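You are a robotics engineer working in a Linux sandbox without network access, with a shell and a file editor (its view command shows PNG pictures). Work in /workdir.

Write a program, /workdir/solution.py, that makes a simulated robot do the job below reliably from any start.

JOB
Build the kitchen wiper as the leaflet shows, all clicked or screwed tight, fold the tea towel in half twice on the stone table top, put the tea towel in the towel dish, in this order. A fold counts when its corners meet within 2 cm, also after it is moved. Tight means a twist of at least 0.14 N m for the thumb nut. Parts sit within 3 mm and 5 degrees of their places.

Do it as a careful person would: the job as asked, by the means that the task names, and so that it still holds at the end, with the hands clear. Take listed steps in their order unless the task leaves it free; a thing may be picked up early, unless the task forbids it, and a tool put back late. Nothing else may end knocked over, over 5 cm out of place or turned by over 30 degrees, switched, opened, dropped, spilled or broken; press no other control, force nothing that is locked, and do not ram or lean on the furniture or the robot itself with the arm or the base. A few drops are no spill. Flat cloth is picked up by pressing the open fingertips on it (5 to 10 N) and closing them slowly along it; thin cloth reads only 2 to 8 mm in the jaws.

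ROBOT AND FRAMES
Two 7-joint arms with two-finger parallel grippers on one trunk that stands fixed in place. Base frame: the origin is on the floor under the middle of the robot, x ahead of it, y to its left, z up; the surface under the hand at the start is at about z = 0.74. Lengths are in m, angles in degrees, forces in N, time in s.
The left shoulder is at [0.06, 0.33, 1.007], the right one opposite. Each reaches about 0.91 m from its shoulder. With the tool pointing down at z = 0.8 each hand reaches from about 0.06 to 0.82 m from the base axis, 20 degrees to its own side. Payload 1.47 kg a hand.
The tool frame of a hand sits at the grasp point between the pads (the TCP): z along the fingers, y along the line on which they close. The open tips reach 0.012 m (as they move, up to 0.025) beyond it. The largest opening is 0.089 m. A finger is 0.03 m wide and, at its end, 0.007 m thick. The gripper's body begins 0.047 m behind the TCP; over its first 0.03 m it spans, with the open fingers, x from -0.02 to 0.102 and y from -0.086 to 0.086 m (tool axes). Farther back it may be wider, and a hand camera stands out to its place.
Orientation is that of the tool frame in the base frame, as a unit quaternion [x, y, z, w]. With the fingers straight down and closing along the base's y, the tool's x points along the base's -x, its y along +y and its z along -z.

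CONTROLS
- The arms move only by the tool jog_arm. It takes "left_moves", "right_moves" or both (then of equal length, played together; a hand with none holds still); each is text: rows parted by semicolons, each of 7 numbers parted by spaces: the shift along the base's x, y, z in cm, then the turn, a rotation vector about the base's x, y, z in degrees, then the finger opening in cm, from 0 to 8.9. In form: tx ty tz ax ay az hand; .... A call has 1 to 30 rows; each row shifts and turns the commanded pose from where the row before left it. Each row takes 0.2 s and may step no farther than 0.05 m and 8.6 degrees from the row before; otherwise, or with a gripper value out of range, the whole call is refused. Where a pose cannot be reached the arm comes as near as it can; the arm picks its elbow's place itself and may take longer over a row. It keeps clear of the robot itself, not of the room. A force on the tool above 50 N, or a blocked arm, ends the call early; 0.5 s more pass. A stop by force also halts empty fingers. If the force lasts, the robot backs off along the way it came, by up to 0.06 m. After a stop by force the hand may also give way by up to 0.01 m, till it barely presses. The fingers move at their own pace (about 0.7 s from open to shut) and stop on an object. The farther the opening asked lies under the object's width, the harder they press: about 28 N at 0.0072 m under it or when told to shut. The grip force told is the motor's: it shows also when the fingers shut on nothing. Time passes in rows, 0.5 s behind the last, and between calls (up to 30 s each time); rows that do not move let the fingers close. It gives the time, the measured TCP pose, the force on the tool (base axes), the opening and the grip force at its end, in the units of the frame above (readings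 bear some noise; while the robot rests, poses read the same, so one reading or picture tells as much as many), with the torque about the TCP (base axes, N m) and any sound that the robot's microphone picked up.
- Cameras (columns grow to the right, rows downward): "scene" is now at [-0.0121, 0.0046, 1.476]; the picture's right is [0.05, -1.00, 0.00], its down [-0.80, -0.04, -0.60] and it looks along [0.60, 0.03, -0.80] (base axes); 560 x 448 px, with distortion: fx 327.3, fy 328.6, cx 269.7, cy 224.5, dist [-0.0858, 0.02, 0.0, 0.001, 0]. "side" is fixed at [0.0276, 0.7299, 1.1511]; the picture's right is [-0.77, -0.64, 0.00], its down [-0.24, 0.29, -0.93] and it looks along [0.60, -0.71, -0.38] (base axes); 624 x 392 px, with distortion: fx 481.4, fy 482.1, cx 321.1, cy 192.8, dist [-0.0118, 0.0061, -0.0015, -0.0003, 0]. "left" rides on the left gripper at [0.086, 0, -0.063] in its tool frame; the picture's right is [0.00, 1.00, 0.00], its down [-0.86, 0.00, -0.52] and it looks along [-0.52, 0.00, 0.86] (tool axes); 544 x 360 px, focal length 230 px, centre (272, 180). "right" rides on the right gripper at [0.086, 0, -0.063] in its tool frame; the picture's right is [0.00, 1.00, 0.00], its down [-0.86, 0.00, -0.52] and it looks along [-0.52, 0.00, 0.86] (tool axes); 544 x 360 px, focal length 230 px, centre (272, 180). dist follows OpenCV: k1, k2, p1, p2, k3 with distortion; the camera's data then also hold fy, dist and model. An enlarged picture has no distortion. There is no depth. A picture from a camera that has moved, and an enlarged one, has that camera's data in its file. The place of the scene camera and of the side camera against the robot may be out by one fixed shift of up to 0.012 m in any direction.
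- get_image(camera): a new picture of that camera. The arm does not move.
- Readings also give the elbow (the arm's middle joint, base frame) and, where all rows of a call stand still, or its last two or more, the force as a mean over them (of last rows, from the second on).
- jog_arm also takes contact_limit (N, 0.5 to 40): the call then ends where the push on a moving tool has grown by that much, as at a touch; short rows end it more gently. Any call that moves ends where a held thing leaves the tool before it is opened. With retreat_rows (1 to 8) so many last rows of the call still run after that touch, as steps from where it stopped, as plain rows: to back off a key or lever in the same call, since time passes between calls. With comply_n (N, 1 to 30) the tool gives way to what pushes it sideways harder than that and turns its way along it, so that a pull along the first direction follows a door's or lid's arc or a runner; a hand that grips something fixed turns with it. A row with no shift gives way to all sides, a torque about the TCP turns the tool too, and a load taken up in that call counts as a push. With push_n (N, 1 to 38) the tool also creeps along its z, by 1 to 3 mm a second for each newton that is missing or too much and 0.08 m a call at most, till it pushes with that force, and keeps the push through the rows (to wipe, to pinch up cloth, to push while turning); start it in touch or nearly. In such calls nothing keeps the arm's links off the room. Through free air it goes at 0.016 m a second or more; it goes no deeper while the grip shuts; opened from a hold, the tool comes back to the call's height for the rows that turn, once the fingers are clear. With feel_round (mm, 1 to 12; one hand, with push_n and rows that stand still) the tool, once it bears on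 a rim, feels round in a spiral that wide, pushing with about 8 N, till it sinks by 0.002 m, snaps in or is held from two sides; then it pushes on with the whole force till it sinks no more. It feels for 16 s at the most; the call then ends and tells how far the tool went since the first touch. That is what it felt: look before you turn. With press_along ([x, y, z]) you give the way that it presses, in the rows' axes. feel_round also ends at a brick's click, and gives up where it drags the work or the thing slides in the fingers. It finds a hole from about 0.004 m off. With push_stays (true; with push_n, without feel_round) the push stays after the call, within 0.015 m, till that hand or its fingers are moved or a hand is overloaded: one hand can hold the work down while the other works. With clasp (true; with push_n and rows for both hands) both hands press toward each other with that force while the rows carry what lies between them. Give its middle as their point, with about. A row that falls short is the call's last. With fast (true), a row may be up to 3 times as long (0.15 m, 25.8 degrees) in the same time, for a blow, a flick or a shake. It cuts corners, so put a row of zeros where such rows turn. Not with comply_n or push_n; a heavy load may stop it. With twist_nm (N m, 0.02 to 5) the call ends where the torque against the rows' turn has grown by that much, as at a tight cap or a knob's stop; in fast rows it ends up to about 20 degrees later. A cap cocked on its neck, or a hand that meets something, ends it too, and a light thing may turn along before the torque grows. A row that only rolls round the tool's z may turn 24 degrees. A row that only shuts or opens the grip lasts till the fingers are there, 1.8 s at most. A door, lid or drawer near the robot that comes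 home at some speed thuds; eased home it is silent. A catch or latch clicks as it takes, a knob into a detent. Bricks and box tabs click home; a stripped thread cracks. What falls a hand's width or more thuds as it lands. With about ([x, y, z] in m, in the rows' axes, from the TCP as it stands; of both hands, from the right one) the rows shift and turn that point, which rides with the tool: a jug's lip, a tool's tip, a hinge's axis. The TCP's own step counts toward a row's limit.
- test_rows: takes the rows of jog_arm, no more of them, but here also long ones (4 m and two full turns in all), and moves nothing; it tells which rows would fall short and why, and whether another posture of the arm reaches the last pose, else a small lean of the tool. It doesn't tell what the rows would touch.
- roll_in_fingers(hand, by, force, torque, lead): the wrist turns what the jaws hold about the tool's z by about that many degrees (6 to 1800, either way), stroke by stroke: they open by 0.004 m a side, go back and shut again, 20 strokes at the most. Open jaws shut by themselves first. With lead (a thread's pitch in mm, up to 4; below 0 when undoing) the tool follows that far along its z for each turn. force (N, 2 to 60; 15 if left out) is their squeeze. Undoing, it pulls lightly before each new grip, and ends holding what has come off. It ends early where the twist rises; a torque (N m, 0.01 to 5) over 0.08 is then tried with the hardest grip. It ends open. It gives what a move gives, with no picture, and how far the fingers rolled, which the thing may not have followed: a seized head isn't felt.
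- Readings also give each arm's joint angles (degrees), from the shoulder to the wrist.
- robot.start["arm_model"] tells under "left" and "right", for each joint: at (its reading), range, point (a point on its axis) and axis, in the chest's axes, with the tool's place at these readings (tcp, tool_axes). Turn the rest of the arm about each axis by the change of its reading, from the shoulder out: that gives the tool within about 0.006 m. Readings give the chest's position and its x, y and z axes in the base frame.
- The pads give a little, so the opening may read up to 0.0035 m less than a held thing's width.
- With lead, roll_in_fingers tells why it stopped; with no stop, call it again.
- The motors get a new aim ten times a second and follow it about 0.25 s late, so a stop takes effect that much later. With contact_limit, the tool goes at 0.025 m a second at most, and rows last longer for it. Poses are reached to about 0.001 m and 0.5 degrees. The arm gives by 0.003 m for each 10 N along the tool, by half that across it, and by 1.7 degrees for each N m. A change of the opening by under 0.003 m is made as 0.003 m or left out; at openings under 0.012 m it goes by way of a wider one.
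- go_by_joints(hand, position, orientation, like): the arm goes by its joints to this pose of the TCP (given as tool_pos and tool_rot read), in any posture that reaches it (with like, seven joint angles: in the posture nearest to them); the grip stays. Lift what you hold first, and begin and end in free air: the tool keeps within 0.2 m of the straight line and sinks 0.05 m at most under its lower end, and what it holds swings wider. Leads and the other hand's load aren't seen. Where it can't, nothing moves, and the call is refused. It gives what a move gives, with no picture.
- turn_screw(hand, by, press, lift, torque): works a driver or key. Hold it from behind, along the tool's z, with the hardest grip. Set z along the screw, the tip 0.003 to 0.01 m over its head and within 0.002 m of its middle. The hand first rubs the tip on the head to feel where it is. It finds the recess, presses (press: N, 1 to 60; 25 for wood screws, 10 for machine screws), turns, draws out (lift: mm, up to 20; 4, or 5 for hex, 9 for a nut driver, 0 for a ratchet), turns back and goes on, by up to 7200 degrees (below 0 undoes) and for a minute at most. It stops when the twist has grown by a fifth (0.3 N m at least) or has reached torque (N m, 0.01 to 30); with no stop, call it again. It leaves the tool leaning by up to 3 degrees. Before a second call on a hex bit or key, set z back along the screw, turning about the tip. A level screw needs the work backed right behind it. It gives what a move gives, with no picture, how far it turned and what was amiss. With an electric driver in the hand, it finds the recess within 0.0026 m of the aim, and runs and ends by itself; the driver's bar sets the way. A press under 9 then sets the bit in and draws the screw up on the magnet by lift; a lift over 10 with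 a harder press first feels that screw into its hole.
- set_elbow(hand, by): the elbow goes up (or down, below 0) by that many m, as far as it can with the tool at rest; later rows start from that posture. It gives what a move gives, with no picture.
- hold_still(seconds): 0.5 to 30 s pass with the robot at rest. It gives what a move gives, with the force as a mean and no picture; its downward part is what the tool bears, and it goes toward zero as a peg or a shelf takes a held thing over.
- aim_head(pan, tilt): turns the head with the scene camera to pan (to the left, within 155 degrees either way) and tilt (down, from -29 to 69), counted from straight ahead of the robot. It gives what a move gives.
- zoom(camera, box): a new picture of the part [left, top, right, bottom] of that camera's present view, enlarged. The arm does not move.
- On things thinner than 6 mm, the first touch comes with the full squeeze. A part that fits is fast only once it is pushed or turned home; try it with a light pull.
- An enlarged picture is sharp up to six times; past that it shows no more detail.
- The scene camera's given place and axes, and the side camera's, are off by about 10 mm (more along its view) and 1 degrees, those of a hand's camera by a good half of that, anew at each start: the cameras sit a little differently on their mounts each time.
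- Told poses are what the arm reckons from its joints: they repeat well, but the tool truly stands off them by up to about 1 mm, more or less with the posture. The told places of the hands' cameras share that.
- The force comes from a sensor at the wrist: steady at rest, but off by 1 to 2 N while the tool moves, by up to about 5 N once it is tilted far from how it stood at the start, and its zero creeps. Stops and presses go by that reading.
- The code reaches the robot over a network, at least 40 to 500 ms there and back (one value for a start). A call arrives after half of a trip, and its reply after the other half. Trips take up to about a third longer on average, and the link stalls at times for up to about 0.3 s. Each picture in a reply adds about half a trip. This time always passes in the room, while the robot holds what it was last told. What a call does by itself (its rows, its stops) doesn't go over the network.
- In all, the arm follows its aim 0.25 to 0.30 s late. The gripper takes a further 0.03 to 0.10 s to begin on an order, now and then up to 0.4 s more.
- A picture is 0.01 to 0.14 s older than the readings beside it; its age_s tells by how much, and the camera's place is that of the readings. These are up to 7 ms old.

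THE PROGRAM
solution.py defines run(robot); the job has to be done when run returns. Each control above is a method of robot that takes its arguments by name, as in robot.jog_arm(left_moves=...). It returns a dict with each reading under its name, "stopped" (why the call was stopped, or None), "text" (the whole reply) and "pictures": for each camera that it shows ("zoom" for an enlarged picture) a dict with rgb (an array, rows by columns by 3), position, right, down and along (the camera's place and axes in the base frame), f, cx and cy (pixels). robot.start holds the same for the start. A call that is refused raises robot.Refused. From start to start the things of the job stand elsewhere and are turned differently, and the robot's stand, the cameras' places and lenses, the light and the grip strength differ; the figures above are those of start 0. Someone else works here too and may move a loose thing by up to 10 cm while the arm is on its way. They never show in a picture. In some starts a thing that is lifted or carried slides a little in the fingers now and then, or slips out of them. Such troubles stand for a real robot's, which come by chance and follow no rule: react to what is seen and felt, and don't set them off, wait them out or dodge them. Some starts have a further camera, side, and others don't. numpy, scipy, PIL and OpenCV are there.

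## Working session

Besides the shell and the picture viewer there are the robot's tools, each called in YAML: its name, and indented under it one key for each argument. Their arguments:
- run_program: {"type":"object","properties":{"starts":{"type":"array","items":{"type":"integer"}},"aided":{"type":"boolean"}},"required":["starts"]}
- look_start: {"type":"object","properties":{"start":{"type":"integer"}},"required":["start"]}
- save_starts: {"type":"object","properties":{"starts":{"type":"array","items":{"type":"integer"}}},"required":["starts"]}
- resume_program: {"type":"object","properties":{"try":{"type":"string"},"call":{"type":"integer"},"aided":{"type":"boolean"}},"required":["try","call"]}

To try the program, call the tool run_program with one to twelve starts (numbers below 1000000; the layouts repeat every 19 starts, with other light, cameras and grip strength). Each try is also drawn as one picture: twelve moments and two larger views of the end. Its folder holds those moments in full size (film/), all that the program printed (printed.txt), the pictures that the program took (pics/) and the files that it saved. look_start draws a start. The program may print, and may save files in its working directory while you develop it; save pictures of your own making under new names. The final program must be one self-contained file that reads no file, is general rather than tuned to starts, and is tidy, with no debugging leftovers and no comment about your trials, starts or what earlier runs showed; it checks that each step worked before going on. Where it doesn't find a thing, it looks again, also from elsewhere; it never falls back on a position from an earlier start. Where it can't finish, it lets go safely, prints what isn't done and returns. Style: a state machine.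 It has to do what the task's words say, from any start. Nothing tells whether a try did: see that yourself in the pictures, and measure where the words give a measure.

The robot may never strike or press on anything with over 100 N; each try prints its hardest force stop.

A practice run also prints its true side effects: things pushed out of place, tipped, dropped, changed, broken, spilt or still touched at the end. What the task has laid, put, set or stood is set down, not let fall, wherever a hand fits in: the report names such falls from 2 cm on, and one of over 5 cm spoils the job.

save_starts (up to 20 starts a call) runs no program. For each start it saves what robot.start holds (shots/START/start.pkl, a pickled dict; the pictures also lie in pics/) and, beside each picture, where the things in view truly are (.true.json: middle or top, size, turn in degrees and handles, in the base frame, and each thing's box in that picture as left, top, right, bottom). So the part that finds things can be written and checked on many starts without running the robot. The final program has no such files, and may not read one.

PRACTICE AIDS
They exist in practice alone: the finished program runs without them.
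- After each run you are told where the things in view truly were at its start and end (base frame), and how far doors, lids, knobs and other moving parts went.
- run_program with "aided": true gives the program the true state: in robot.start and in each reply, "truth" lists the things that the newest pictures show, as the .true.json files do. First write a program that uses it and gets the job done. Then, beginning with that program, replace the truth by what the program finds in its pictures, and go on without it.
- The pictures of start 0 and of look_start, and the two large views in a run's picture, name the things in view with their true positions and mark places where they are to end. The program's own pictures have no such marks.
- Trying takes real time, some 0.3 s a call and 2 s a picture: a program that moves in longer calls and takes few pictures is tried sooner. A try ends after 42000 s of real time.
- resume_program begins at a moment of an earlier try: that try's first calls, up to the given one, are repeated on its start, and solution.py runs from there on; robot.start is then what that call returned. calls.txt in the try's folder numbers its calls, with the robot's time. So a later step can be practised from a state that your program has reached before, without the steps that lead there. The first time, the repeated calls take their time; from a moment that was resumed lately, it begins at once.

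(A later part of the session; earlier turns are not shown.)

```bash
cd /workdir/dev; cat p0_head.py p1_motion.py p3_parts.py
```

```text
"""Build the kitchen wiper, fold the tea towel twice and put it in the towel dish."""
import collections
import enum
import functools
import itertools
import math
import re
from dataclasses import dataclass, field, replace

import cv2
import numpy as np
from scipy import ndimage, optimize, spatial
from scipy.spatial.transform import Rotation

TABLE_Z = 0.74
MM = 0.001
UP = np.array([0.0, 0.0, 1.0])


class Setback(Exception):
    """A step did not work; the state machine may look again and repeat it."""


class Lost(Setback):
    """A part is not where it should be."""


def unit(vector):
    vector = np.asarray(vector, float)
    return vector / max(np.linalg.norm(vector), 1e-12)


def distance(a, b):
    """Distance of two points as seen from above."""
    return math.hypot(a[0] - b[0], a[1] - b[1])


def wrap(angle, period=360.0):
    return (angle + period / 2) % period - period / 2


def heading(angle):
    return np.array([math.cos(math.radians(angle)), math.sin(math.radians(angle)), 0.0])


def bearing(vector):
    return math.degrees(math.atan2(vector[1], vector[0]))


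def at_height(point, z):
    return np.array([point[0], point[1], z])


def turn_z(angle):
    return Rotation.from_euler("z", angle, degrees=True).as_matrix()


def turn_by(rotation_vector):
    return Rotation.from_rotvec(rotation_vector, degrees=True).as_matrix()


def rotation_vector(matrix):
    return Rotation.from_matrix(matrix).as_rotvec(degrees=True)


@dataclass(frozen=True)
class Frame:
    """Place and axes of a thing, a tool or a camera."""

    pos: np.ndarray
    axes: np.ndarray = field(default_factory=lambda: np.eye(3))

    @classmethod
    def level(cls, pos, yaw=0.0):
        return cls(np.array(pos, float), turn_z(yaw))

    @property
    def yaw(self):
        return bearing(self.axes[:, 0])

    @property
    def tilt(self):
        return math.degrees(math.acos(min(1.0, abs(self.axes[2, 2]))))

    def world(self, points):
        return np.asarray(points, float) @ self.axes.T + self.pos

    def local(self, points):
        return (np.asarray(points, float) - self.pos) @ self.axes

    def inverse(self):
        return Frame(-self.pos @ self.axes, self.axes.T)

    def shifted(self, shift):
        return Frame(self.pos + shift, self.axes)

    def raised(self, height):
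        return self.shifted(height * UP)

    def __matmul__(self, other):
        return Frame(self.world(other.pos), self.axes @ other.axes)


# ---------------------------------------------------------------- arms

FINGERS_DOWN = np.diag([-1.0, 1.0, -1.0])
WIDE_OPEN = 0.089
CAMERA_IN_TOOL = np.array([0.086, 0.0, -0.063])
ROW_SHIFT, ROW_TURN, MAX_ROWS = 0.045, 8.0, 30
ROLL_MARGIN, NEAREST, SPARE_REACH = 28.0, 0.21, 0.008
UPPER_ARM, FOREARM, WRIST, HAND = 0.297, 0.351, 0.076, 0.247
GIVE, STRETCH = 0.00047, 0.00012  # m for each N of a push: along the fingers, and outwards


def tool_frame(pos, yaw, lean=(0.0, 0.0, 0.0)):
    """Fingers down, the hand camera looking along `yaw`, then leant by a rotation vector."""
    return Frame(np.array(pos, float), turn_by(lean) @ turn_z(yaw) @ FINGERS_DOWN)


def yaw_and_lean(tool):
    fingers = tool.axes[:, 2]
    lean = unit(np.cross(-UP, fingers)) * math.degrees(math.acos(np.clip(-fingers[2], -1, 1)))
    return bearing(-(turn_by(-lean) @ tool.axes)[:, 0]), lean


def lean_towards(direction, angle):
    """The lean that points the fingers this far out of the vertical, along a bearing."""
    return angle * heading(direction - 90.0)


def tip_length(opening):
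    """How far the fingertips reach beyond the tool's grasp point."""
    return np.interp(opening, [0.0, 0.016, 0.03, 0.048, 0.07, 0.089],
                     [0.0247, 0.025, 0.0246, 0.023, 0.0186, 0.0122])


class Arm:
    """One arm with its gripper. It keeps track of the pose that it was last told."""

    def __init__(self, body, side):
        self.body, self.side = body, side
        self.model = {key: np.array(value, float)
                      for key, value in body.robot.start["arm_model"][side].items()}
        self.chest = Frame(np.array(body.readings["chest position"], float),
                           np.array(body.readings["chest axes"], float).T)
        self.shoulder = self.chest.world(self.model["point"][0])
        self.aim = self.pose
        self.opening = min(self.width, WIDE_OPEN)
        self.is_stuck = False

    def reading(self, name):
        return self.body.readings[f"{self.side}_{name}"]

    @property
    def pose(self):
        return Frame(np.array(self.reading("tool_pos"), float),
                     Rotation.from_quat(self.reading("tool_rot")).as_matrix())

    @property
    def width(self):
        return self.reading("grip_width")

    @property
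    def holds_something(self):
        return self.reading("finger_force") > 2 and self.width > self.opening + 0.5 * MM

    @property
    def force(self):
        return np.array(self.reading("contact_force"), float)

    @property
    def torque(self):
        return np.array(self.reading("torque"), float)

    @property
    def is_contorted(self):
        """Whether the joints have drifted away from the plain posture with the elbow up."""
        _, _, upper_arm, elbow, forearm, wrist, _ = self.reading("joint angles")
        return self.is_stuck or max(abs(upper_arm), abs(forearm)) > 45 or wrist < 5 or elbow < 20

    def azimuth(self, point):
        return bearing(np.asarray(point) - self.shoulder)

    def roll(self, tool):
        """The hand's yaw against the arm's direction; the wrist cannot turn through 0."""
        return (yaw_and_lean(tool)[0] - self.azimuth(tool.world([0, 0, -0.25]))) % 360.0

    def spare_reach(self, tool):
        """How much farther the arm could stretch at this pose; below 0 it cannot take it."""
        if not ROLL_MARGIN <= self.roll(tool) <= 360.0 - ROLL_MARGIN:
            return -1.0
        fingers = tool.axes[:, 2]
        to_wrist = tool.pos - HAND * fingers - self.shoulder
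        along = to_wrist @ fingers
        across = np.linalg.norm(to_wrist - along * fingers) - WRIST
        return UPPER_ARM + FOREARM - math.hypot(along, across)

    def within_reach(self, tool):
        """The pose, drawn towards the shoulder as far as it lies beyond the arm's easy reach."""
        spare = self.spare_reach(tool) - SPARE_REACH
        return tool.shifted(1.3 * spare * heading(self.azimuth(tool.pos))) if -1 < spare < 0 else tool

    def balls(self, tool):
        """Middles of balls that together cover the forearm and the hand, with the elbow up."""
        fingers = tool.axes[:, 2]
        flange = tool.pos - HAND * fingers
        wrist = flange - WRIST * unit(np.cross(np.cross(fingers, flange - self.shoulder), fingers))
        line, length = unit(wrist - self.shoulder), np.linalg.norm(wrist - self.shoulder)
        along = (UPPER_ARM ** 2 - FOREARM ** 2 + length ** 2) / (2 * length)
        elbow = self.shoulder + along * line + math.sqrt(max(UPPER_ARM ** 2 - along ** 2, 0)) * unit(UP - line[2] * line)
        return np.vstack([np.linspace(elbow, wrist, 7), np.linspace(flange, tool.pos - 0.08 * fingers, 4),
                          tool.world([[0.06, 0, -0.09], [0, 0.008, -0.07], [0, -0.008, -0.07]])])

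    def poses_between(self, start, goal, step, least=1):
        (yaw, lean), (goal_yaw, goal_lean) = yaw_and_lean(start), yaw_and_lean(goal)
        turn = wrap(goal_yaw - yaw)
        turn += 360.0 * round((self.roll(goal) - self.roll(start) - turn) / 360.0)
        angle = math.hypot(turn, np.linalg.norm(goal_lean - lean)) * (1 + start.tilt / 200)
        count = max(least, math.ceil(np.linalg.norm(goal.pos - start.pos) / step),
                    math.ceil(angle / ROW_TURN))
        return [tool_frame(start.pos + t * (goal.pos - start.pos), yaw + t * turn,
                           lean + t * (goal_lean - lean))
                for t in np.arange(1, count + 1) / count]

    def path(self, goals, step=ROW_SHIFT):
        """Poses, a row apart, through the goals; each goal is held for a row."""
        poses = [self.aim]
        for goal in goals:
            poses += self.poses_between(poses[-1], goal, step) + [goal]
        return poses[1:-1]

    def rows(self, poses, openings=None):
        text = []
        for before, after, opening in zip([self.aim] + poses, poses, openings or itertools.repeat(self.opening)):
            numbers = [*100 * (after.pos - before.pos),
                       *rotation_vector(after.axes @ before.axes.T), 100 * opening]
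            text.append(" ".join(f"{number:.4f}" for number in numbers))
        return "; ".join(text)

    def move(self, *goals, step=ROW_SHIFT, opening=None, **options):
        if opening is not None:
            self.opening = min(opening, WIDE_OPEN)
        return self.body.play({self: self.path(goals, step)}, **options)

    def stay(self, rows=1, opening=None, **options):
        if opening is not None:
            self.opening = min(opening, WIDE_OPEN)
        return self.body.play({self: [self.aim] * rows}, **options)

    def has_arrived(self, goal, tolerance=0.006):
        """After a move through free air: whether the hand is at its goal. The aim is kept from drifting off."""
        pose = self.pose
        share = 0.3 if np.linalg.norm(pose.pos - self.aim.pos) < 0.006 else 1.0
        self.aim = Frame(self.aim.pos + share * (pose.pos - self.aim.pos),
                         turn_by(share * rotation_vector(pose.axes @ self.aim.axes.T)) @ self.aim.axes)
        return np.linalg.norm(pose.pos - goal.pos) < tolerance

    def reach(self, *goals, **options):
        """Move through free air, and insist on arriving."""
        for way in (goals, goals[-1:]):
            if self.move(*way, **options)["stopped"]:
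                break
            if self.has_arrived(goals[-1]):
                return
        self.is_stuck = True
        raise Setback(f"the {self.side} hand did not get where it was sent")

    def lower(self, goal, limit, step=0.005):
        """Go towards the goal until a touch; returns the height that is left."""
        self.move(goal, step=step, contact_limit=limit)
        return self.pose.pos[2] - goal.pos[2]

    def come_down_to(self, goal):
        """Descend to the goal and make up for what the joints' friction keeps it off."""
        self.reach(goal, step=0.006)
        pose = self.pose
        self.move(Frame(2 * goal.pos - at_height(pose.pos, goal.pos[2]), goal.axes @ pose.axes.T @ goal.axes))

    def drawn_in(self, force):
        """The shift that makes up for how the arm stretches outwards when it pushes down."""
        return -STRETCH * force * heading(self.azimuth(self.aim.pos))

    def push(self, force, before=0.0, rows=3, **options):
        """Raise the push along the fingers to this force."""
        poses = [self.aim.shifted(self.drawn_in(force - before) * row / rows) for row in range(1, rows + 1)]
        return self.body.play({self: poses}, push_n=force, **options)

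    def shut_slowly(self, force, step=0.004):
        """Shut the fingers bit by bit while they push with this force."""
        openings = [*np.arange(self.opening - step, 0.012, -step), 0.0, 0.0]
        moves = self.rows([self.aim] * len(openings), openings)
        self.body.call("jog_arm", push_n=force, **{f"{self.side}_moves": moves})
        self.aim, self.opening = self.pose, 0.0

    def spin(self, angle, rate=23.0, **options):
        """Roll about the fingers, clockwise as seen from above, by `rate` degrees a row."""
        turns = np.linspace(0, angle, math.ceil(abs(angle) / rate) + 1)[1:] if angle else [0.0]
        return self.body.play({self: [self.aim @ Frame.level([0, 0, 0], turn) for turn in turns]}, **options)

    def back_off(self, height):
        """Rise from a push, which leaves the commanded pose an unknown way under the tool."""
        goal = self.pose.raised(height)
        self.move(self.aim.raised(height))
        self.aim = self.pose
        if goal.pos[2] - self.pose.pos[2] > 3 * MM:
            self.move(goal)

    def take_posture(self, goal):
        """Go to the goal by the joints, into the posture with the elbow up."""
        sign = self.model["axis"][0][2]
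        roll = self.roll(goal) - 180.0
        like = [sign * self.azimuth(goal.pos), 0.0, 0.0, 120.0, 0.0, 60.0, -sign * roll]
        self.body.call("go_by_joints", hand=self.side, position=goal.pos.tolist(), like=like,
                       orientation=Rotation.from_matrix(goal.axes).as_quat().tolist())
        self.aim = goal if np.linalg.norm(self.pose.pos - goal.pos) < 3 * MM else self.pose
        self.is_stuck = False


class Body:
    """The robot's controls and its latest readings."""

    def __init__(self, robot):
        self.robot = robot
        self.readings = dict(robot.start)
        self.sounds = []
        self.left, self.right = Arm(self, "left"), Arm(self, "right")
        self.arms = (self.left, self.right)

    def other(self, arm):
        return self.right if arm is self.left else self.left

    def call(self, control, **arguments):
        try:
            reply = getattr(self.robot, control)(**arguments)
        except self.robot.Refused as refusal:
            raise Setback(f"{control} was refused: {refusal}") from refusal
        self.readings.update(reply)
        self.sounds += re.findall("heard: (.*)", reply["text"])
        return reply

    def move_together(self, stages, step=ROW_SHIFT, **options):
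        """Move the arms in step through stages; each stage gives a pose for each of them."""
        paths = {arm: [arm.aim] for arm in stages[0]}
        for stage in stages:
            count = max(len(arm.poses_between(paths[arm][-1], goal, step)) for arm, goal in stage.items())
            for arm, goal in stage.items():
                paths[arm] += arm.poses_between(paths[arm][-1], goal, step, count)
        return self.play({arm: poses[1:] for arm, poses in paths.items()}, **options)

    def play(self, paths, **options):
        """Play a list of poses for one arm or for both, until its end or a stop."""
        length = max(map(len, paths.values()))
        paths = {arm: poses + poses[-1:] * (length - len(poses)) for arm, poses in paths.items()}
        for first in range(0, length, MAX_ROWS):
            parts = {arm: poses[first:first + MAX_ROWS] for arm, poses in paths.items()}
            moves = {f"{arm.side}_moves": arm.rows(poses) for arm, poses in parts.items()}
            reply = self.call("jog_arm", **moves, **options)
            for arm, poses in parts.items():
                strayed = reply["stopped"] or "push_n" in options or f"{arm.side} hand out of reach" in reply["text"]
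                arm.aim = arm.pose if strayed else poses[-1]
            if reply["stopped"]:
                break
        return reply


# ---------------------------------------------------------------- the wiper's parts
# All parts have z = 0 at their underside. In the head's frame x runs along the head and y
# towards the end of the handle. Lengths in this section are in mm.
< truncated lines 369-479 >
...Kind("towel dish", 1, Shape([DISH_SOLID], (DARK,), play=1.5 * MM),
            [DISH_SOLID, block((-160, 160), (-35, 35), (28, 36))], "black", 33, 194, long_axis=0, reversible=True)
KINDS = (HEAD, STRIP, BAR, HANDLE, BUTTON, NUT, PAD, EYELET)


@dataclass(eq=False)
class Part:
    kind: Kind
    frame: Frame
    merit: float = 0.0

    @property
    def middle(self):
        return self.frame.world(np.array([*self.kind.grip_point, self.kind.height / 2]) * MM)

    @property
    def solids(self):
        return [self.frame.world(points) for points in self.kind.body]

    @property
    def tops(self):
        return self.frame.world(self.kind.tops)

    def covers(self, point):
        return np.hypot(*(self.tops - point)[:, :2].T).min() < 4 * MM


@dataclass(frozen=True, eq=False)
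class Seat:
    """A step of the leaflet: a part's place on the head, and the turns that it may have there.

    `entry` is the height over that place at which the part first meets its pegs, and `rest` the
    greatest height at which it is on them. `aside` is where to hold it so that the hand camera
    can see past it, and `press_at` where the fingers can press on it without meeting the handle.
    """

    kind: Kind
    place: tuple
    turns: tuple
    entry: float
    rest: float
    aside: tuple = (0, 0, 0)
    press_at: tuple = (0, 0, 0)

    def frames(self, head):
        return [head @ Frame.level(np.array(self.place) * MM, turn) for turn in self.turns]

    @property
    def solids(self):
        return Part(self.kind, self.frames(NO_ERROR)[0]).solids


ANY_TURN = (0, 90, 180, 270)
SEATS = [Seat(STRIP, (0, 0, 7), (0,), 27, 3, (0, -48, 0)),
         Seat(BAR, (0, 0, 11), (0, 180), 23, 8, (0, -48, 0)),
         *(Seat(BUTTON, (x, 0, 19), (90, 270), 7, 3.5) for x in (-68, 68, -108, 108)),
         Seat(HANDLE, (0, 0, 0), (0,), 15, 3, (0, -110, 25)),
         *(Seat(NUT, (x, 0, 24), ANY_TURN, 10, 8) for x in STUDS),
         *(Seat(PAD, (0, y, 24), (90, 270), 5, 3) for y in PAD_PEGS),
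         Seat(EYELET, (0, EYE, 6), (90, 270), 10, 7.5, press_at=(0, 6, 0))]
HANDLE_STEP = [seat.kind for seat in SEATS].index(HANDLE)


def work_kind(count):
    """The wiper after so many steps, known by the outline of its uppermost long parts."""
    if count == 0:
        return HEAD
    added = [solid for seat in SEATS[:count] for solid in seat.solids]
    small = [solid for seat in SEATS[:count] if seat.kind.is_round for solid in seat.solids]
    posts = [stud(x, 11) for x in STUDS] + [peg(x, 11) for x in PEGS]
    wiper = replace(HEAD, name="wiper", body=HEAD.body + added, grip_floor=21)
    if count == 1:
        shape = Shape([block((-120.5, 120.5), (-28, 17), (11,)), added[1]], (BLUE,), blinds=posts,
                      details=[Shape([peg(x, 11) for x in PEGS], (RED,))])
        return replace(wiper, shape=shape, colour="blue", height=11, reversible=False)
    if count <= HANDLE_STEP:
        details = [Shape([stud(x, 19) for x in STUDS], (STEEL,)), Shape(small, (DARK,))][:1 + bool(small)]
        return replace(wiper, shape=Shape([SEATED_BAR], (RED,), blinds=posts + small, details=details), height=19)
    shape = Shape([SEATED_BAR] + HANDLE_SOLIDS, (RED,), blinds=posts + small,
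                  details=[Shape(small[:4], (DARK,))], play=1.5 * MM)
    if count == HANDLE_STEP + 1:
        return replace(wiper, shape=shape, height=20, long_axis=90, grip_floor=26, reversible=False)
    return replace(HANDLE, name="wiper", body=wiper.body, shape=shape)


WORK_KINDS = [work_kind(count) for count in range(len(SEATS) + 1)]


def bearer_shape(step):
    """The outline of what bears the seat of a step; the handle has some play on the studs."""
    whole = WORK_KINDS[step].shape
    if step <= HANDLE_STEP:
        return whole
    if SEATS[step].kind is NUT:
        return replace(whole, solids=[SEATED_BAR], blinds=whole.blinds + HANDLE_SOLIDS, play=0.0)
    return Shape(HANDLE_SOLIDS, (RED,), blinds=whole.blinds + [SEATED_BAR])


# ---------------------------------------------------------------- finding things


def disc(radius):
    span = np.arange(-math.ceil(radius), math.ceil(radius) + 1)
    return (np.hypot(*np.meshgrid(span, span)) <= radius).astype(np.uint8)


class Plan:
    """A view redrawn as seen from straight above; rows run along x and columns along y."""

    def __init__(self, view, low, high, z, step=MM, blinds=()):
        self.low, self.z, self.step = np.array(low[:2], float), z, step
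        rows, columns = (np.arange(a, b, step) for a, b in zip(low[:2], high[:2]))
        points = np.stack(np.broadcast_arrays(rows[:, None], columns, z), axis=-1)
        u, v = np.moveaxis(view.project(points).astype(np.float32), -1, 0)
        free = np.full(view.rgb.shape[:2], 255, np.uint8)
        for blind in [*view.blinds, *blinds]:
            cv2.fillConvexPoly(free, np.clip(view.hull(blind), -2e4, 2e4).astype(np.int32), 0)
        rays = points - view.camera.pos
        self.slant = np.hypot(rays[..., 0], rays[..., 1]) / -rays[..., 2]
        self.seen = (self.slant < 2.2) & (cv2.remap(free, u, v, cv2.INTER_LINEAR) == 255)
        shrink = max(0.5, 0.4 * step / view.pixel_size(view.on_level(view.size / 2, z)))
        self.raw = cv2.remap(cv2.GaussianBlur(view.colour, (0, 0), shrink), u, v, cv2.INTER_LINEAR)
        self.colour = self.raw / self.bare_top()

    def take_in(self, other):
        """Take over what another plan of the same area shows from more nearly above."""
        better = other.seen & (~self.seen | (other.slant < self.slant))
        for layer in ("raw", "colour", "slant", "seen"):
            getattr(self, layer)[better] = getattr(other, layer)[better]
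        return self

    def bare_top(self):
        """The colour that the table top has at each place, shadows included."""
        red, green, blue = np.moveaxis(self.raw, -1, 0)
        stone = self.seen & (green > 0.62) & (abs(red - green) < 0.08) & (abs(blue - green + 0.03) < 0.1)
        size = (int(0.07 / self.step) | 1,) * 2
        weight = stone.astype(np.float32)
        total = cv2.blur(self.raw * weight[..., None], size)
        return (total + 0.02) / (cv2.blur(weight, size)[..., None] + 0.02)

    def point(self, column, row):
        return np.array([*(self.low + self.step * np.array([row, column])), self.z])

    def points(self, mask):
        return np.c_[self.low + self.step * np.argwhere(mask), np.full(int(mask.sum()), self.z)]

    def pixels(self, points):
        return ((np.asarray(points)[..., :2] - self.low) / self.step)[..., ::-1]

    def under(self, points):
        """The mask of what lies under the convex hull of the points."""
        hull = cv2.convexHull(self.pixels(points).round().astype(np.int32))
        return cv2.fillConvexPoly(np.zeros(self.seen.shape, np.uint8), hull, 1) > 0

    def sample(self, mask, points):
        """A mask's values at these points; it is empty beyond the plan."""
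        columns, rows = np.moveaxis(self.pixels(points), -1, 0)
        return ndimage.map_coordinates(mask, [rows, columns], order=0)

    def mask(self, colour):
        red, green, blue = np.moveaxis(self.colour, -1, 0)
        if colour == "red":
            found = (red - green > 0.3) & (green - blue < 0.28) & (red > 1.45 * green)
        elif colour == "yellow":
            found = (green - blue > 0.28) & (red > 0.97 * green)
        elif colour == "blue":
            found = blue - red > 0.09 + 0.05 * green
        elif colour == "green":
            found = (green - red > 0.025 * (green + 0.1)) & (green - blue > 0.11 * (green + 0.1)) & (green < 0.8)
        elif colour == "dull":
            found = (green < 0.68) & (red < green + 0.06)
        elif colour == "black":
            found = (self.colour.max(axis=2) < 0.58) & (red < green + 0.1) & (blue > 0.8 * green)
        else:
            found = self.white_rings()
        return found & self.seen

    def white_rings(self):
        """Discs round the places where a bright ring encloses a darker hole."""
        light = self.colour[..., 2] * 0.5 + self.colour[..., 1] * 0.5
        scale = MM / self.step
        hole, inner, outer = (np.pad(disc(r * scale), math.ceil(10 * scale) - math.ceil(r * scale))
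                              .astype(np.float32) for r in (3, 6, 10))
        band = (outer - inner) / (outer - inner).sum()
        rim = cv2.filter2D(light, -1, band)
        unevenness = np.sqrt(np.maximum(cv2.filter2D(light ** 2, -1, band) - rim ** 2, 0))
        depth = rim - cv2.filter2D(light, -1, hole / hole.sum())
        tint = cv2.filter2D(abs(self.colour[..., 0] - self.colour[..., 2]), -1, band)
        cores = (rim > 1.04) & (depth > 0.2 + unevenness) & (tint < 0.2)
        return cv2.dilate(cores.astype(np.uint8), disc(9 * scale)) > 0


def blobs(mask, smallest, largest=np.inf):
    """The connected patches of a mask whose area in pixels lies between the bounds."""
    count, labels, stats, _ = cv2.connectedComponentsWithStats(mask.astype(np.uint8))
    return [labels == index for index in range(1, count)
            if smallest <= stats[index, cv2.CC_STAT_AREA] <= largest]


def round_guesses(kind, plan):
    radius = kind.grip_width / 2 * MM / plan.step
    mask = cv2.morphologyEx(plan.mask(kind.colour).astype(np.uint8), cv2.MORPH_CLOSE, disc(radius / 3))
    mask = cv2.morphologyEx(mask, cv2.MORPH_OPEN, disc(radius / 2))
    for blob in blobs(mask, 1.2 * radius ** 2, 9 * radius ** 2):
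        yield Frame.level(at_height(plan.points(blob).mean(axis=0), TABLE_Z))


def main_directions(plan, blob):
    """The bearings of a patch's long axis and of its longest straight sides."""
    points = plan.points(blob)[:, :2]
    directions = [bearing(np.linalg.eigh(np.cov(points.T))[1][:, 1])]
    contour = max(cv2.findContours(blob.astype(np.uint8), cv2.RETR_EXTERNAL, cv2.CHAIN_APPROX_NONE)[0], key=len)
    corners = cv2.approxPolyDP(contour, 6 * MM / plan.step, True)[:, 0, ::-1] * plan.step
    for side in sorted(np.roll(corners, 1, axis=0) - corners, key=np.linalg.norm, reverse=True)[:6]:
        if np.linalg.norm(side) > 0.06 and all(abs(wrap(bearing(side) - known, 180)) > 4 for known in directions):
            directions.append(bearing(side))
    return directions


def long_guesses(kind, plan):
    """Slide the part's footprint over each large patch of its colour."""
    mask = cv2.morphologyEx(plan.mask(kind.colour).astype(np.uint8), cv2.MORPH_CLOSE, disc(2 * MM / plan.step))
    half = round(0.21 / plan.step)
    for blob in blobs(mask, 0.0025 / plan.step ** 2):
        signs = np.where(blob, 1.0, -1.0 * (plan.seen & (mask == 0))).astype(np.float32)
        left, top, width, height = cv2.boundingRect(blob.astype(np.uint8))
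        signs = np.pad(signs, 2 * half)[top:top + height + 4 * half, left:left + width + 4 * half]
        guesses = []
        for direction, flip in itertools.product(main_directions(plan, blob), (0, 180)):
            turn = Frame.level([0, 0, 0], direction - kind.long_axis + flip)
            footprint = np.zeros((2 * half + 1,) * 2, np.uint8)
            for solid in kind.shape.solids:
                pixels = turn.world(solid)[:, 1::-1] / plan.step + half
                cv2.fillConvexPoly(footprint, pixels[hull_order(pixels)].round().astype(np.int32), 1)
            stencil = 1.5 * footprint - 0.5 * cv2.dilate(footprint, disc(8 * MM / plan.step))
            scores = cv2.matchTemplate(signs, stencil.astype(np.float32), cv2.TM_CCORR)
            _, score, _, (column, row) = cv2.minMaxLoc(scores / abs(stencil).sum())
            place = plan.point(left + column - half, top + row - half)
            guesses.append((score, Frame(at_height(place, TABLE_Z), turn.axes)))
        guesses.sort(key=lambda guess: -guess[0])
        for score, frame in guesses[:1 if kind.long_axis else 4]:
            if score > max(0.42, guesses[0][0] - 0.15):
                yield frame


def has_studs(view, frame):
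    """Tells the head, with two grey studs among its red pegs, from the clamp bar."""
    def redness(xs):
        pixels = view.project(frame.world(block(xs, (0,), (11, 14, 17))))
        columns, rows = pixels[view.shows(pixels)].round().astype(int).T
        red, green, _ = view.colour[rows, columns].T
        return np.mean((red - green) / (red + green + 0.1)) if len(rows) else np.nan
    return bool(redness(PEGS) - redness(STUDS) > 0.17)


def find_parts(view, kinds, low, high, blinds=(), freedom=ON_TABLE):
    """The parts of these kinds that the view shows between two corners of the table."""
    found, plans = [], {}
    for kind in kinds:
        z = TABLE_Z + (kind.height if kind is EYELET or not kind.is_round else kind.height / 2) * MM
        style = (round(z / 0.01), MM if kind.is_round else 2 * MM)
        if style not in plans:
            plans[style] = Plan(view, low, high, z, style[1], blinds)
        guesses = (round_guesses if kind.is_round else long_guesses)(kind, plans[style])
        parts = [Part(kind, *fit_shape(kind.shape, guess, [view], freedom,
                                       (2.5 if kind.is_round else 6) * MM, blinds)) for guess in guesses]
        for part in sorted(parts, key=lambda part: -part.merit):
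            repeated = any(other.kind is kind and distance(other.middle, part.middle) < 0.02 for other in found)
            mistaken = kind in (HEAD, BAR) and has_studs(view, part.frame) != (kind is HEAD)
            if part.merit > 0.5 and not repeated and not mistaken:
                found.append(part)
    return found


def mount_error(parts, views, measured=False):
    """How a hand camera really sits, so that all its views agree on where the parts lie.

    The parts' places are solved for as well, unless they have been measured before.
    """
    matches = []
    for (index, part), view in itertools.product(enumerate(parts), views):
        frame, merit = fit_shape(part.kind.shape, part.frame, [view], (20, 20, 15, 0.7, 0.7, 10), 12 * MM)
        match = Match.find(view, part.kind.shape, frame, MM)
        if merit > 0.6 and len(match.points) > 60:
            matches.append((index, match))

    def misses(values):
        error = nudged(NO_ERROR, values[:6])
        placed = [nudged(part.frame, [0, 0, 0, 0, 0, 0] if measured else [x, y, 0, 0, 0, yaw])
                  for part, (x, y, yaw) in zip(parts, values[6:].reshape(-1, 3))]
        return np.concatenate([match.misses(placed[index], match.view.told @ error) for index, match in matches]
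                              + [0.01 * values])

    if len({match.view.told.pos.tobytes() for _, match in matches}) < (2 if measured else 3):
        raise Setback("too few clear views to find out how the hand camera sits")
    values = optimize.least_squares(misses, np.zeros(6 + 3 * len(parts)), loss="soft_l1").x
    result = optimize.least_squares(misses, values, loss="cauchy", f_scale=0.5)
    if np.median(abs(result.fun)) > 0.6:
        raise Setback("the views of the hand camera do not agree")
    return nudged(NO_ERROR, result.x[:6])
```

```bash
cd /workdir/dev; cat p4_bench.py p5_hands.py
```

```text
# ---------------------------------------------------------------- the table and its other things

TABLE_LOW, TABLE_HIGH = np.array([0.18, -0.80]), np.array([1.0, 0.72])
PARTS_LOW = np.array([0.18, -0.42])
LEAFLET_WIDTH, LEAFLET_HEIGHT = 0.42, 0.30


class Eye:
    """A hand camera, with what is known of its mount and of its colours."""

    def __init__(self, arm):
        self.arm, self.error, self.white = arm, NO_ERROR, None
        picture = arm.body.robot.start["pictures"][arm.side]
        self.size = np.array(np.shape(picture["rgb"])[1::-1], float)
        self.focal = float(picture["f"])

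    def take(self, box):
        reply = self.arm.body.call("zoom", camera=self.arm.side, box=[round(side) for side in box])
        return View(reply["pictures"]["zoom"], self.error, self.arm.width, self.white)

    def look(self, points, margin=0.01):
        """An enlarged picture of the points and of a margin round them."""
        camera = self.arm.pose @ NOMINAL_MOUNT @ self.error
        offsets = block((-1, 1), (-1, 1), (0,)) / MM * margin
        local = camera.local((np.asarray(points)[:, None] + offsets).reshape(-1, 3))
        pixels = np.clip(self.size / 2 + self.focal * local[:, :2] / np.maximum(local[:, 2:], 0.01), 0, self.size)
        half = self.size / 2 * max(0.17, *np.ptp(pixels, axis=0) / self.size)
        middle = np.clip((pixels.min(axis=0) + pixels.max(axis=0)) / 2, half, self.size - half)
        return self.take([*(middle - half), *(middle + half)])

    def look_round(self):
        """Three enlarged pictures that cover what the open fingers leave free."""
        boxes = ((0, 0, 0.55, 0.7), (0.45, 0, 1, 0.7), (0.22, 0.33, 0.78, 1))
        return [self.take(np.tile(self.size, 2) * box) for box in boxes]

    def corrected(self, views):
        return [View(view.picture, self.error, view.opening, self.white) for view in views]


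def raised_points(views):
    """Points in space, from the features that two views from different places share."""
    sift, points = cv2.SIFT_create(contrastThreshold=0.02), []
    features = [sift.detectAndCompute(np.clip(view.colour[..., 1] * 140, 0, 255).astype(np.uint8), None)
                for view in views]
    for (a, (keys_a, codes_a)), (b, (keys_b, codes_b)) in itertools.combinations(zip(views, features), 2):
        base = b.camera.pos - a.camera.pos
        if np.linalg.norm(base) < 0.05 or min(len(keys_a), len(keys_b)) < 2:
            continue
        for best, second in cv2.BFMatcher().knnMatch(codes_a, codes_b, 2):
            if best.distance < 0.8 * second.distance:
                ray_a, ray_b = a.rays(keys_a[best.queryIdx].pt), b.rays(keys_b[best.trainIdx].pt)
                depths = np.linalg.lstsq(np.c_[ray_a, -ray_b], base, rcond=None)[0]
                if depths.min() > 0.1 and np.linalg.norm(depths[0] * ray_a - depths[1] * ray_b - base) < 3 * MM:
                    points.append(a.camera.pos + depths[0] * ray_a)
    return np.reshape(points, (-1, 3))


@dataclass
class Leaflet:
    """The leaning sheet. Its frame lies on its lower edge, with x pointing away from the robot."""

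    foot: Frame
    slope: float

    @classmethod
    def find(cls, views):
        points = raised_points(views) - TABLE_Z * UP
        points = points[(points[:, 2] > 0.03) & (points[:, 2] < 0.4) & (abs(points[:, 0] - 0.8) < 0.4)]
        if len(points) < 30:
            raise Setback("the leaflet was not found")
        terms = np.c_[np.ones(len(points)), points[:, 1:]]
        plane = [np.median(points[:, 0]), 0, 0]
        for scale in (0.02, 0.004):
            plane = optimize.least_squares(lambda plane: terms @ plane - points[:, 0], plane,
                                           loss="cauchy", f_scale=scale).x
        y = np.median(points[abs(terms @ plane - points[:, 0]) < 4 * MM, 1])
        foot = Frame.level([plane[0] + plane[1] * y, y, TABLE_Z], -math.degrees(math.atan(plane[1])))
        return cls(foot, plane[2]).centred(views)

    def centred(self, views):
        """The same plane, with its middle between the edges where the sheet is brighter than the table."""
        step = 2 * MM
        across, up = np.meshgrid(np.arange(-0.36, 0.36, step), np.arange(0.006, 0.07, step))
        points = self.foot.world(np.stack([self.slope * up, across, up], axis=-1))
        rises = 0.0
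        for view in views:
            pixels = view.project(points).astype(np.float32)
            light = cv2.remap(view.colour.min(axis=2), pixels[..., 0], pixels[..., 1], cv2.INTER_LINEAR)
            light[~view.shows(pixels.reshape(-1, 2)).reshape(up.shape)] = np.nan
            light = np.clip(light, 0.9, 1.3)
            rises = rises + np.nansum(light[:, 4:] - light[:, :-4], axis=0)
        width = round(LEAFLET_WIDTH / step)
        middle = across[0, 2 + np.argmax(rises[:-width] - rises[width:])] + LEAFLET_WIDTH / 2
        return Leaflet(Frame(self.foot.world([0, middle, 0]), self.foot.axes), self.slope)

    def sheet(self, columns=2, rows=2):
        across, up = np.meshgrid(np.linspace(-0.52, 0.52, columns) * LEAFLET_WIDTH, np.linspace(0, LEAFLET_HEIGHT, rows))
        return self.foot.world(np.c_[self.slope * up.ravel(), across.ravel(), up.ravel()])

    def kept_away(self, arm, pose, gap=0.16):
        """The pose, drawn so far towards the arm's shoulder that the hand and its load can turn freely."""
        ahead, across, _ = self.foot.local(pose.pos)
        if abs(across) > LEAFLET_WIDTH / 2 + gap or ahead < -gap:
            return pose
        outwards = heading(self.foot.yaw + np.clip(wrap(arm.azimuth(pose.pos) - self.foot.yaw), -45, 45))
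        return pose.shifted(-(ahead + gap) / (outwards @ self.foot.axes[:, 0]) * outwards)


def table_edge(views, low, high, axis, inwards):
    """Where between two corners all views show the floor giving way to the top, going along an axis."""
    step, rises, counts = 2 * MM, 0.0, 0.0
    for view in views:
        plan = Plan(view, low, high, TABLE_Z, step)
        light, seen = (np.moveaxis(layer, axis, 0) for layer in (plan.raw.sum(axis=2), plan.seen.astype(np.uint8)))
        light = np.log(ndimage.uniform_filter1d(light, 25, axis=1) + 0.3)
        seen = ndimage.minimum_filter(seen, (7, 25))[2:-2]
        rises = rises + (np.clip(inwards * (light[4:] - light[:-4]), -0.12, 0.12) * seen).sum(axis=1)
        counts = counts + seen.sum(axis=1)
    return low[axis] + step * (2 + int(np.argmax(rises / (counts + 200))))


def towel_mask(plan, dark_ground=np.False_):
    """The green of the towel, together with the pale stripes and the shadows in it."""
    green = cv2.medianBlur(plan.mask("green").astype(np.uint8), int(5 * MM / plan.step) | 1)
    green = np.any([np.zeros_like(green), *blobs(green, 0.00012 / plan.step ** 2)], axis=0)
    dull = plan.mask("dull") & ~dark_ground & (ndimage.distance_transform_edt(~green) < 0.025 / plan.step)
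    cloth = cv2.morphologyEx((dull | green).astype(np.uint8), cv2.MORPH_CLOSE, disc(0.009 / plan.step))
    return np.any([np.zeros_like(dull), *blobs(ndimage.binary_fill_holes(cloth), 0.001 / plan.step ** 2)], axis=0)


def carved(views, mask_of, levels, bench, step=4 * MM):
    """The points at these heights that lie within a thing's outline in nearly all views."""
    points = []
    for level in levels:
        plans = [Plan(view, (bench.front - 0.01, TABLE_LOW[1]), TABLE_HIGH, TABLE_Z + level, step, bench.blinds) for view in views]
        inside = np.sum([mask_of(plan) & plan.seen for plan in plans], axis=0)
        seen = np.sum([plan.seen for plan in plans], axis=0)
        solid = cv2.morphologyEx(((inside >= 2) & (inside >= 0.8 * seen)).astype(np.uint8), cv2.MORPH_OPEN, disc(1))
        patches = blobs(solid, 0.001 / step ** 2)
        if patches:
            points.append(plans[0].points(max(patches, key=np.sum)))
    return np.vstack([np.zeros((0, 3)), *points])


def dish_mask(plan):
    dark = cv2.morphologyEx((plan.mask("black") & ~towel_mask(plan, np.True_)).astype(np.uint8), cv2.MORPH_OPEN, disc(2))
    return ndimage.binary_fill_holes(cv2.morphologyEx(dark, cv2.MORPH_CLOSE, disc(0.02 / plan.step)))


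def find_dish(views, bench):
    """The dish, where it stood before or else where the largest dark patch lies."""
    guesses = [bench.dish.frame] if bench.dish else []
    points = carved(views, dish_mask, (0.02,), bench)[:, :2]
    if len(points) > 300:
        middle, sides, angle = cv2.minAreaRect((points / MM).astype(np.float32))
        guesses.append(Frame.level(at_height(np.array(middle) * MM, TABLE_Z), angle + 90 * (sides[0] < sides[1])))
    fits = [fit_shape(DISH.shape, guess, views, reach=0.02, blinds=bench.blinds) for guess in guesses]
    frame, merit = max(fits, key=lambda fit: fit[1], default=(None, 0.0))
    log("dish", [(f.pos, round(f.yaw), round(m, 2)) for f, m in fits])
    if merit < 0.45:
        raise Lost("the towel dish was not found")
    return Part(DISH, frame)


def merged(sightings, least_merit=0.8):
    """The parts that several views agree on, each where its closest views put it."""
    groups = []
    for part, pixel in sorted(sightings, key=lambda sighting: sighting[1] / sighting[0].merit ** 4):
        for group in groups:
            if group[0].kind is part.kind and distance(group[0].middle, part.middle) < 0.012:
                group.append(part)
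                break
        else:
            groups.append([part])
    groups.sort(key=lambda group: (group[0].kind.is_round, -sum(part.merit - least_merit + 0.15 for part in group)))
    parts = []
    for group in groups:
        part = group[0]
        wanted = sum(other.kind is part.kind for other in parts) < part.kind.count
        if wanted and max(other.merit for other in group) > least_merit and not any(other.covers(part.middle) for other in parts):
            parts.append(part)
    return parts


def gaps_to_boxes(points, boxes):
    """How far each point is from the nearest of the boxes, which are given by their corners."""
    return np.min([np.linalg.norm(np.maximum(np.maximum(box.min(axis=0) - points, points - box.max(axis=0)), 0), axis=1)
                   for box in boxes], axis=0)


class Bench:
    """What is known of the things on the table."""

    def __init__(self):
        self.parts = []
        self.work = None
        self.leaflet = self.dish = None
        self.front = self.left_end = None
        self.towel = np.zeros((0, 3))

    @property
    def things(self):
        return self.parts + ([self.work] if self.work else [])

    @property
    def blinds(self):
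        return [self.leaflet.sheet()]

    def obstacles(self, *ignored, sheet=True, towel=True):
        """Points on the tops of everything that stands on the table."""
        return np.vstack([self.towel] * towel + [self.leaflet.sheet(60, 45)] * sheet
                         + [part.tops for part in [*self.things, self.dish] if part and part not in ignored])


# ---------------------------------------------------------------- picking up and putting down

TRAVEL_Z = 0.83
HOVER = 0.045
SQUEEZE, JAW_PLAY = 0.008, 0.013
PARKING = {"left": tool_frame([0.36, 0.42, 1.05], 100), "right": tool_frame([0.36, -0.45, 1.05], 100)}


def hand_blocks(opening):
    """Boxes that hold the whole hand with its camera, in the tool frame."""
    half, tip = opening / 2 / MM, tip_length(opening) / MM
    blocks = [block((-20, 102), (-45, 45), (-77, -47)), block((-42, 110), (-55, 55), (-250, -77))]
    for side, (thickness, top, bottom) in itertools.product(
            (-1, 1), ((7.5, tip - 22, tip), (15, tip - 45, tip - 22), (32, -77, tip - 45))):
        blocks.append(block((-15, 15), (side * half, side * (half + thickness)), (top, bottom)))
    return blocks


def hand_gaps(tool, opening, points):
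    """How far the points that are near the hand lie from it."""
    near = points[np.hypot(*(points - tool.pos)[:, :2].T) < 0.25]
    return np.append(gaps_to_boxes(tool.local(near), hand_blocks(opening)), 0.1)


def can_take(arm, tool, spare=SPARE_REACH):
    return (arm.spare_reach(tool) > spare and distance(tool.world([0, 0, -HAND]), arm.shoulder) > NEAREST
            and distance(tool.pos, arm.shoulder) > 0.75 * NEAREST)


def grips(arm, kind):
    return -min(4, kind.grip_width / 2) < arm.width / MM - kind.grip_width < 2


@dataclass
class Grasp:
    """A way to grip a part: the hand, its pose, and the part's frame as seen from the tool."""

    part: Part
    arm: Arm
    tool: Frame
    held: Frame
    opening: float
    cost: float
    fits: bool = False

    def tool_for(self, frame):
        return frame @ self.held.inverse()

    @property
    def frame(self):
        """Where the held part is now."""
        return self.arm.pose @ self.held


def grasp_pose(part, yaw, lean, along):
    """The tool's pose with its lowest edge just over the table and the part between the pads."""
    kind = part.kind
    point = part.middle + along * MM * heading(yaw)
    tool = tool_frame(np.zeros(3), yaw, lean_towards(yaw + 180, lean))
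    corner = tool.world([-0.015, 0, tip_length(kind.grip_width * MM)])
    place = at_height(point, part.frame.pos[2] + kind.grip_floor * MM) + 0.015 * (1 - lean / 45) * heading(yaw)
    return tool.shifted(place - corner)


class Hands:
    """Moves the hands over the table, and parts with them."""

    def __init__(self, body, bench):
        self.body, self.bench = body, bench
        self.eyes = {arm: Eye(arm) for arm in body.arms}
        self.load = None

    def waypoints(self, arm, origin, goal, height):
        ends = [arm.within_reach(pose.raised(max(0.0, height - pose.pos[2]))) for pose in (origin, goal)]
        leaflet = self.bench.leaflet
        poses = [origin, ends[0], *(leaflet.kept_away(arm, end) for end in ends if leaflet), ends[1]]
        return [pose for before, pose in zip(poses, poses[1:]) if np.linalg.norm(pose.pos - before.pos) > 2 * MM] + [goal]

    def park(self, arm):
        parking, was_contorted = PARKING[arm.side], arm.is_contorted
        if np.linalg.norm(arm.aim.pos - parking.pos) > 0.02:
            arm.move(*self.waypoints(arm, arm.aim, parking, 0.9))
        arrived = arm.has_arrived(parking, 0.02)
        if arm.pose.pos[2] < TRAVEL_Z + 0.005:
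            raise Setback(f"the {arm.side} hand did not get away from the table")
        if was_contorted or arm.is_contorted or not arrived:
            arm.take_posture(parking)

    def tour(self, arm, lookouts):
        """Pictures of the table from each of these poses."""
        if arm.is_contorted:
            self.park(self.body.other(arm))
            self.park(arm)
        views = []
        for lookout in lookouts:
            self.go(arm, lookout, WIDE_OPEN)
            views += self.eyes[arm].look_round()
        return views

    def go(self, arm, goal, opening=None, alone=True):
        """Travel with an empty hand, above everything on the table."""
        if alone:
            self.park(self.body.other(arm))
        first, *others = self.waypoints(arm, arm.aim, goal, TRAVEL_Z)
        if others and arm.aim.pos[2] < TRAVEL_Z - 0.025:
            arm.reach(first)
            arm.reach(*others, opening=opening)
        else:
            arm.reach(first, *others, opening=opening)

    def grasps(self, part, arm, awkward=False):
        """The grasps that the arm can reach without touching anything else, best first.

        An awkward grasp may lean, take the part off its middle or brush the towel.
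        """
        kind, obstacles, found = part.kind, self.bench.obstacles(part, towel=not awkward), []
        obstacles = obstacles[np.hypot(*(obstacles - part.middle)[:, :2].T) < (0.25 if awkward else 0.15)]
        yaws = range(0, 360, 10) if kind.is_round else [part.frame.yaw + kind.grip_yaw + turn for turn in (0, 180)]
        ways = [(lean, along) for lean in range(0, 61, 5) for along in kind.grip_offsets
                if lean == 0 or along == 0 or kind.grip_offsets is ALONG_BAR] if awkward else [(0, 0)]
        for yaw, (lean, along) in itertools.product(yaws, ways):
            tool = grasp_pose(part, yaw, lean, along)
            if not (can_take(arm, tool) and can_take(arm, tool.raised(HOVER), 0.0)):
                continue
            for play in (JAW_PLAY, JAW_PLAY / 2):
                opening = kind.grip_width * MM + play
                gap = hand_gaps(tool, opening, obstacles).min()
                if gap > 2 * MM:
                    frame = Frame.level(part.frame.pos, yaw) if kind.is_round else part.frame
                    brushed = np.sum(hand_gaps(tool, opening, self.bench.towel) < 2 * MM)
                    cost = (max(0, 8 - gap / MM) + (JAW_PLAY - play) / MM + lean / 3 + abs(along) / 10
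                            + brushed / 3 + abs(arm.roll(tool) - 180) / 90)
                    found.append(Grasp(part, arm, tool, tool.inverse() @ frame, opening, cost))
        return sorted(found, key=lambda grasp: grasp.cost)

    def look_at(self, arm, part, shape, blinds=()):
        """Measure a part anew from where the hand is, searching round it if it has been moved."""
        blinds = [*blinds, *self.bench.blinds]
        for _ in range(2):
            view = self.eyes[arm].look(part.frame.world(shape.points), 0.012)
            frame = follow_shape(shape, part.frame, view, ON_TABLE, blinds)
            part.frame = frame or self.search(arm, part, blinds)
            if frame:
                break

    def search(self, arm, part, blinds):
        """The frame of the part of that kind nearest to where it was, other than those known elsewhere."""
        span = 0.14 if part.kind.is_round else 0.3
        found = [new for view in self.eyes[arm].look_round()
                 for new in find_parts(view, [part.kind], part.middle - span, part.middle + span, blinds)
                 if new.merit > (0.6 if part is self.bench.work else 0.8)
                 and not any(other.covers(new.middle) for other in self.bench.things if other is not part)]
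        if not found:
            raise Lost(f"the {part.kind.name} is no longer where it was")
        new = min(found, key=lambda new: distance(new.middle, part.middle))
        if part.kind.reversible and abs(wrap(new.frame.yaw - part.frame.yaw)) > 90:
            return new.frame @ Frame.level([0, 0, 0], 180)
        return new.frame

    def pick(self, part, choose):
        """Look at the part from just above, grip it and check the grip; `choose` gives the grasp."""
        grasp = choose(part)
        for _ in range(4):
            self.go(grasp.arm, grasp.tool.raised(HOVER), grasp.opening)
            self.look_at(grasp.arm, part, part.kind.shape)
            before, grasp = grasp, choose(part)
            if grasp.arm is before.arm and np.linalg.norm(grasp.tool.pos - before.tool.pos) < 0.008 \
                    and np.linalg.norm(rotation_vector(grasp.tool.axes @ before.tool.axes.T)) < 25:
                break
        else:
            raise Lost(f"the {part.kind.name} does not stay where it is")
        arm = grasp.arm
        arm.reach(grasp.tool.raised(HOVER - 0.008), opening=grasp.opening)
        if arm.lower(grasp.tool, 5) > 2 * MM:
            raise Lost(f"the fingers met something on their way to the {part.kind.name}")
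        arm.stay(opening=max(0.0, part.kind.grip_width * MM - SQUEEZE))
        if not grips(arm, part.kind):
            raise Lost(f"the fingers missed the {part.kind.name}")
        part.frame = grasp.tool @ grasp.held
        x, _, z = arm.pose.local(part.frame.pos)
        grasp.held = Frame(np.array([x, grasp.held.pos[1], z]), grasp.held.axes)
        self.load = grasp
        self.move_load(arm.poses_between(arm.aim, arm.aim.raised(0.008), 0.005))
        if not part.kind.is_round:
            self.measure_hold()

    def move_load(self, poses):
        grasp = self.load
        stopped = self.body.play({grasp.arm: poses})["stopped"]
        if not grips(grasp.arm, grasp.part.kind):
            grasp.part.frame = Frame.level(at_height(grasp.frame.pos, TABLE_Z), grasp.frame.yaw)
            raise Lost(f"the {grasp.part.kind.name} slipped out of the fingers")
        if stopped or not grasp.arm.has_arrived(poses[-1]):
            raise Setback(f"the {grasp.part.kind.name} did not get where it was carried")

    def measure_hold(self):
        """Measure how the held part sits between the fingers; it may have slid.

        A round part looks the same whether it has slid down or sideways, so it is gripped anew then.
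        """
        grasp = self.load
        kind = grasp.part.kind
        view = self.eyes[grasp.arm].look(grasp.frame.world(kind.close_shape.points), 0.008)
        freedom = (2, 2, 0, 0, 0, 0) if kind.is_round else (2, 2, 0.7, 1, 1, 1)
        frame = follow_shape(kind.close_shape, grasp.frame, view, freedom, least_merit=0.45)
        if frame is None or (kind.is_round and distance(frame.pos, grasp.frame.pos) > 2 * MM):
            raise Setback(f"the {kind.name} does not sit well in the fingers")
        grasp.held = grasp.arm.pose.inverse() @ frame

    def carry(self, frame):
        """Carry the held part to this frame, only just above whatever lies under its way."""
        grasp = self.load
        arm, kind, goal = grasp.arm, grasp.part.kind, grasp.tool_for(frame)
        obstacles = self.bench.obstacles(grasp.part, sheet=False)
        tree = spatial.cKDTree(obstacles[:, :2])
        fingertips = block((-15, 15), (-kind.grip_width / 2 - 8, kind.grip_width / 2 + 8), (24,))
        load = np.vstack([grasp.held.world(kind.tops[::7]), fingertips])
        floor = arm.aim.pos[2] - ((arm.aim @ grasp.held).pos[2] - TABLE_Z)
        poses = [arm.aim] + arm.path(self.waypoints(arm, arm.aim, goal, 0.0), 0.02)
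        tops = [obstacles[list(set().union(*tree.query_ball_point(pose.world(load)[:, :2], 0.014))), 2]
                .max(initial=TABLE_Z) for pose in poses]
        heights = np.array(tops) + floor - TABLE_Z + 0.008
        heights[0] = max(heights[0], arm.aim.pos[2])
        heights = ndimage.maximum_filter1d(heights, 3)
        poses = [Frame(at_height(pose.pos, z), pose.axes) for pose, z in zip(poses, heights)]
        poses = [arm.aim, poses[0], *poses, poses[-1], goal]
        self.move_load([row for a, b in zip(poses, poses[1:]) for row in arm.poses_between(a, b, 0.03)])

    def let_go(self):
        grasp, self.load = self.load, None
        grasp.arm.stay(opening=max(grasp.part.kind.grip_width * MM + JAW_PLAY / 2, 0.013))

    def put_down(self, frame):
        """Set the held part down on the table."""
        grasp = self.load
        self.carry(frame.raised(0.01))
        grasp.arm.lower(grasp.tool_for(frame).raised(-0.5 * MM), 4)
        grasp.part.frame = frame
        self.let_go()
        grasp.arm.reach(grasp.arm.aim.raised(HOVER))

    def get_clear(self, arm):
        """Set down whatever is caught in the fingers, and rise from the table."""
        if arm.holds_something:
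            arm.lower(Frame(at_height(arm.aim.pos, TABLE_Z + tip_length(arm.width)), arm.aim.axes), 4)
            arm.stay(opening=max(arm.width + JAW_PLAY / 2, 0.013))
        if arm.pose.pos[2] < TRAVEL_Z:
            arm.back_off(TRAVEL_Z - arm.pose.pos[2])
```

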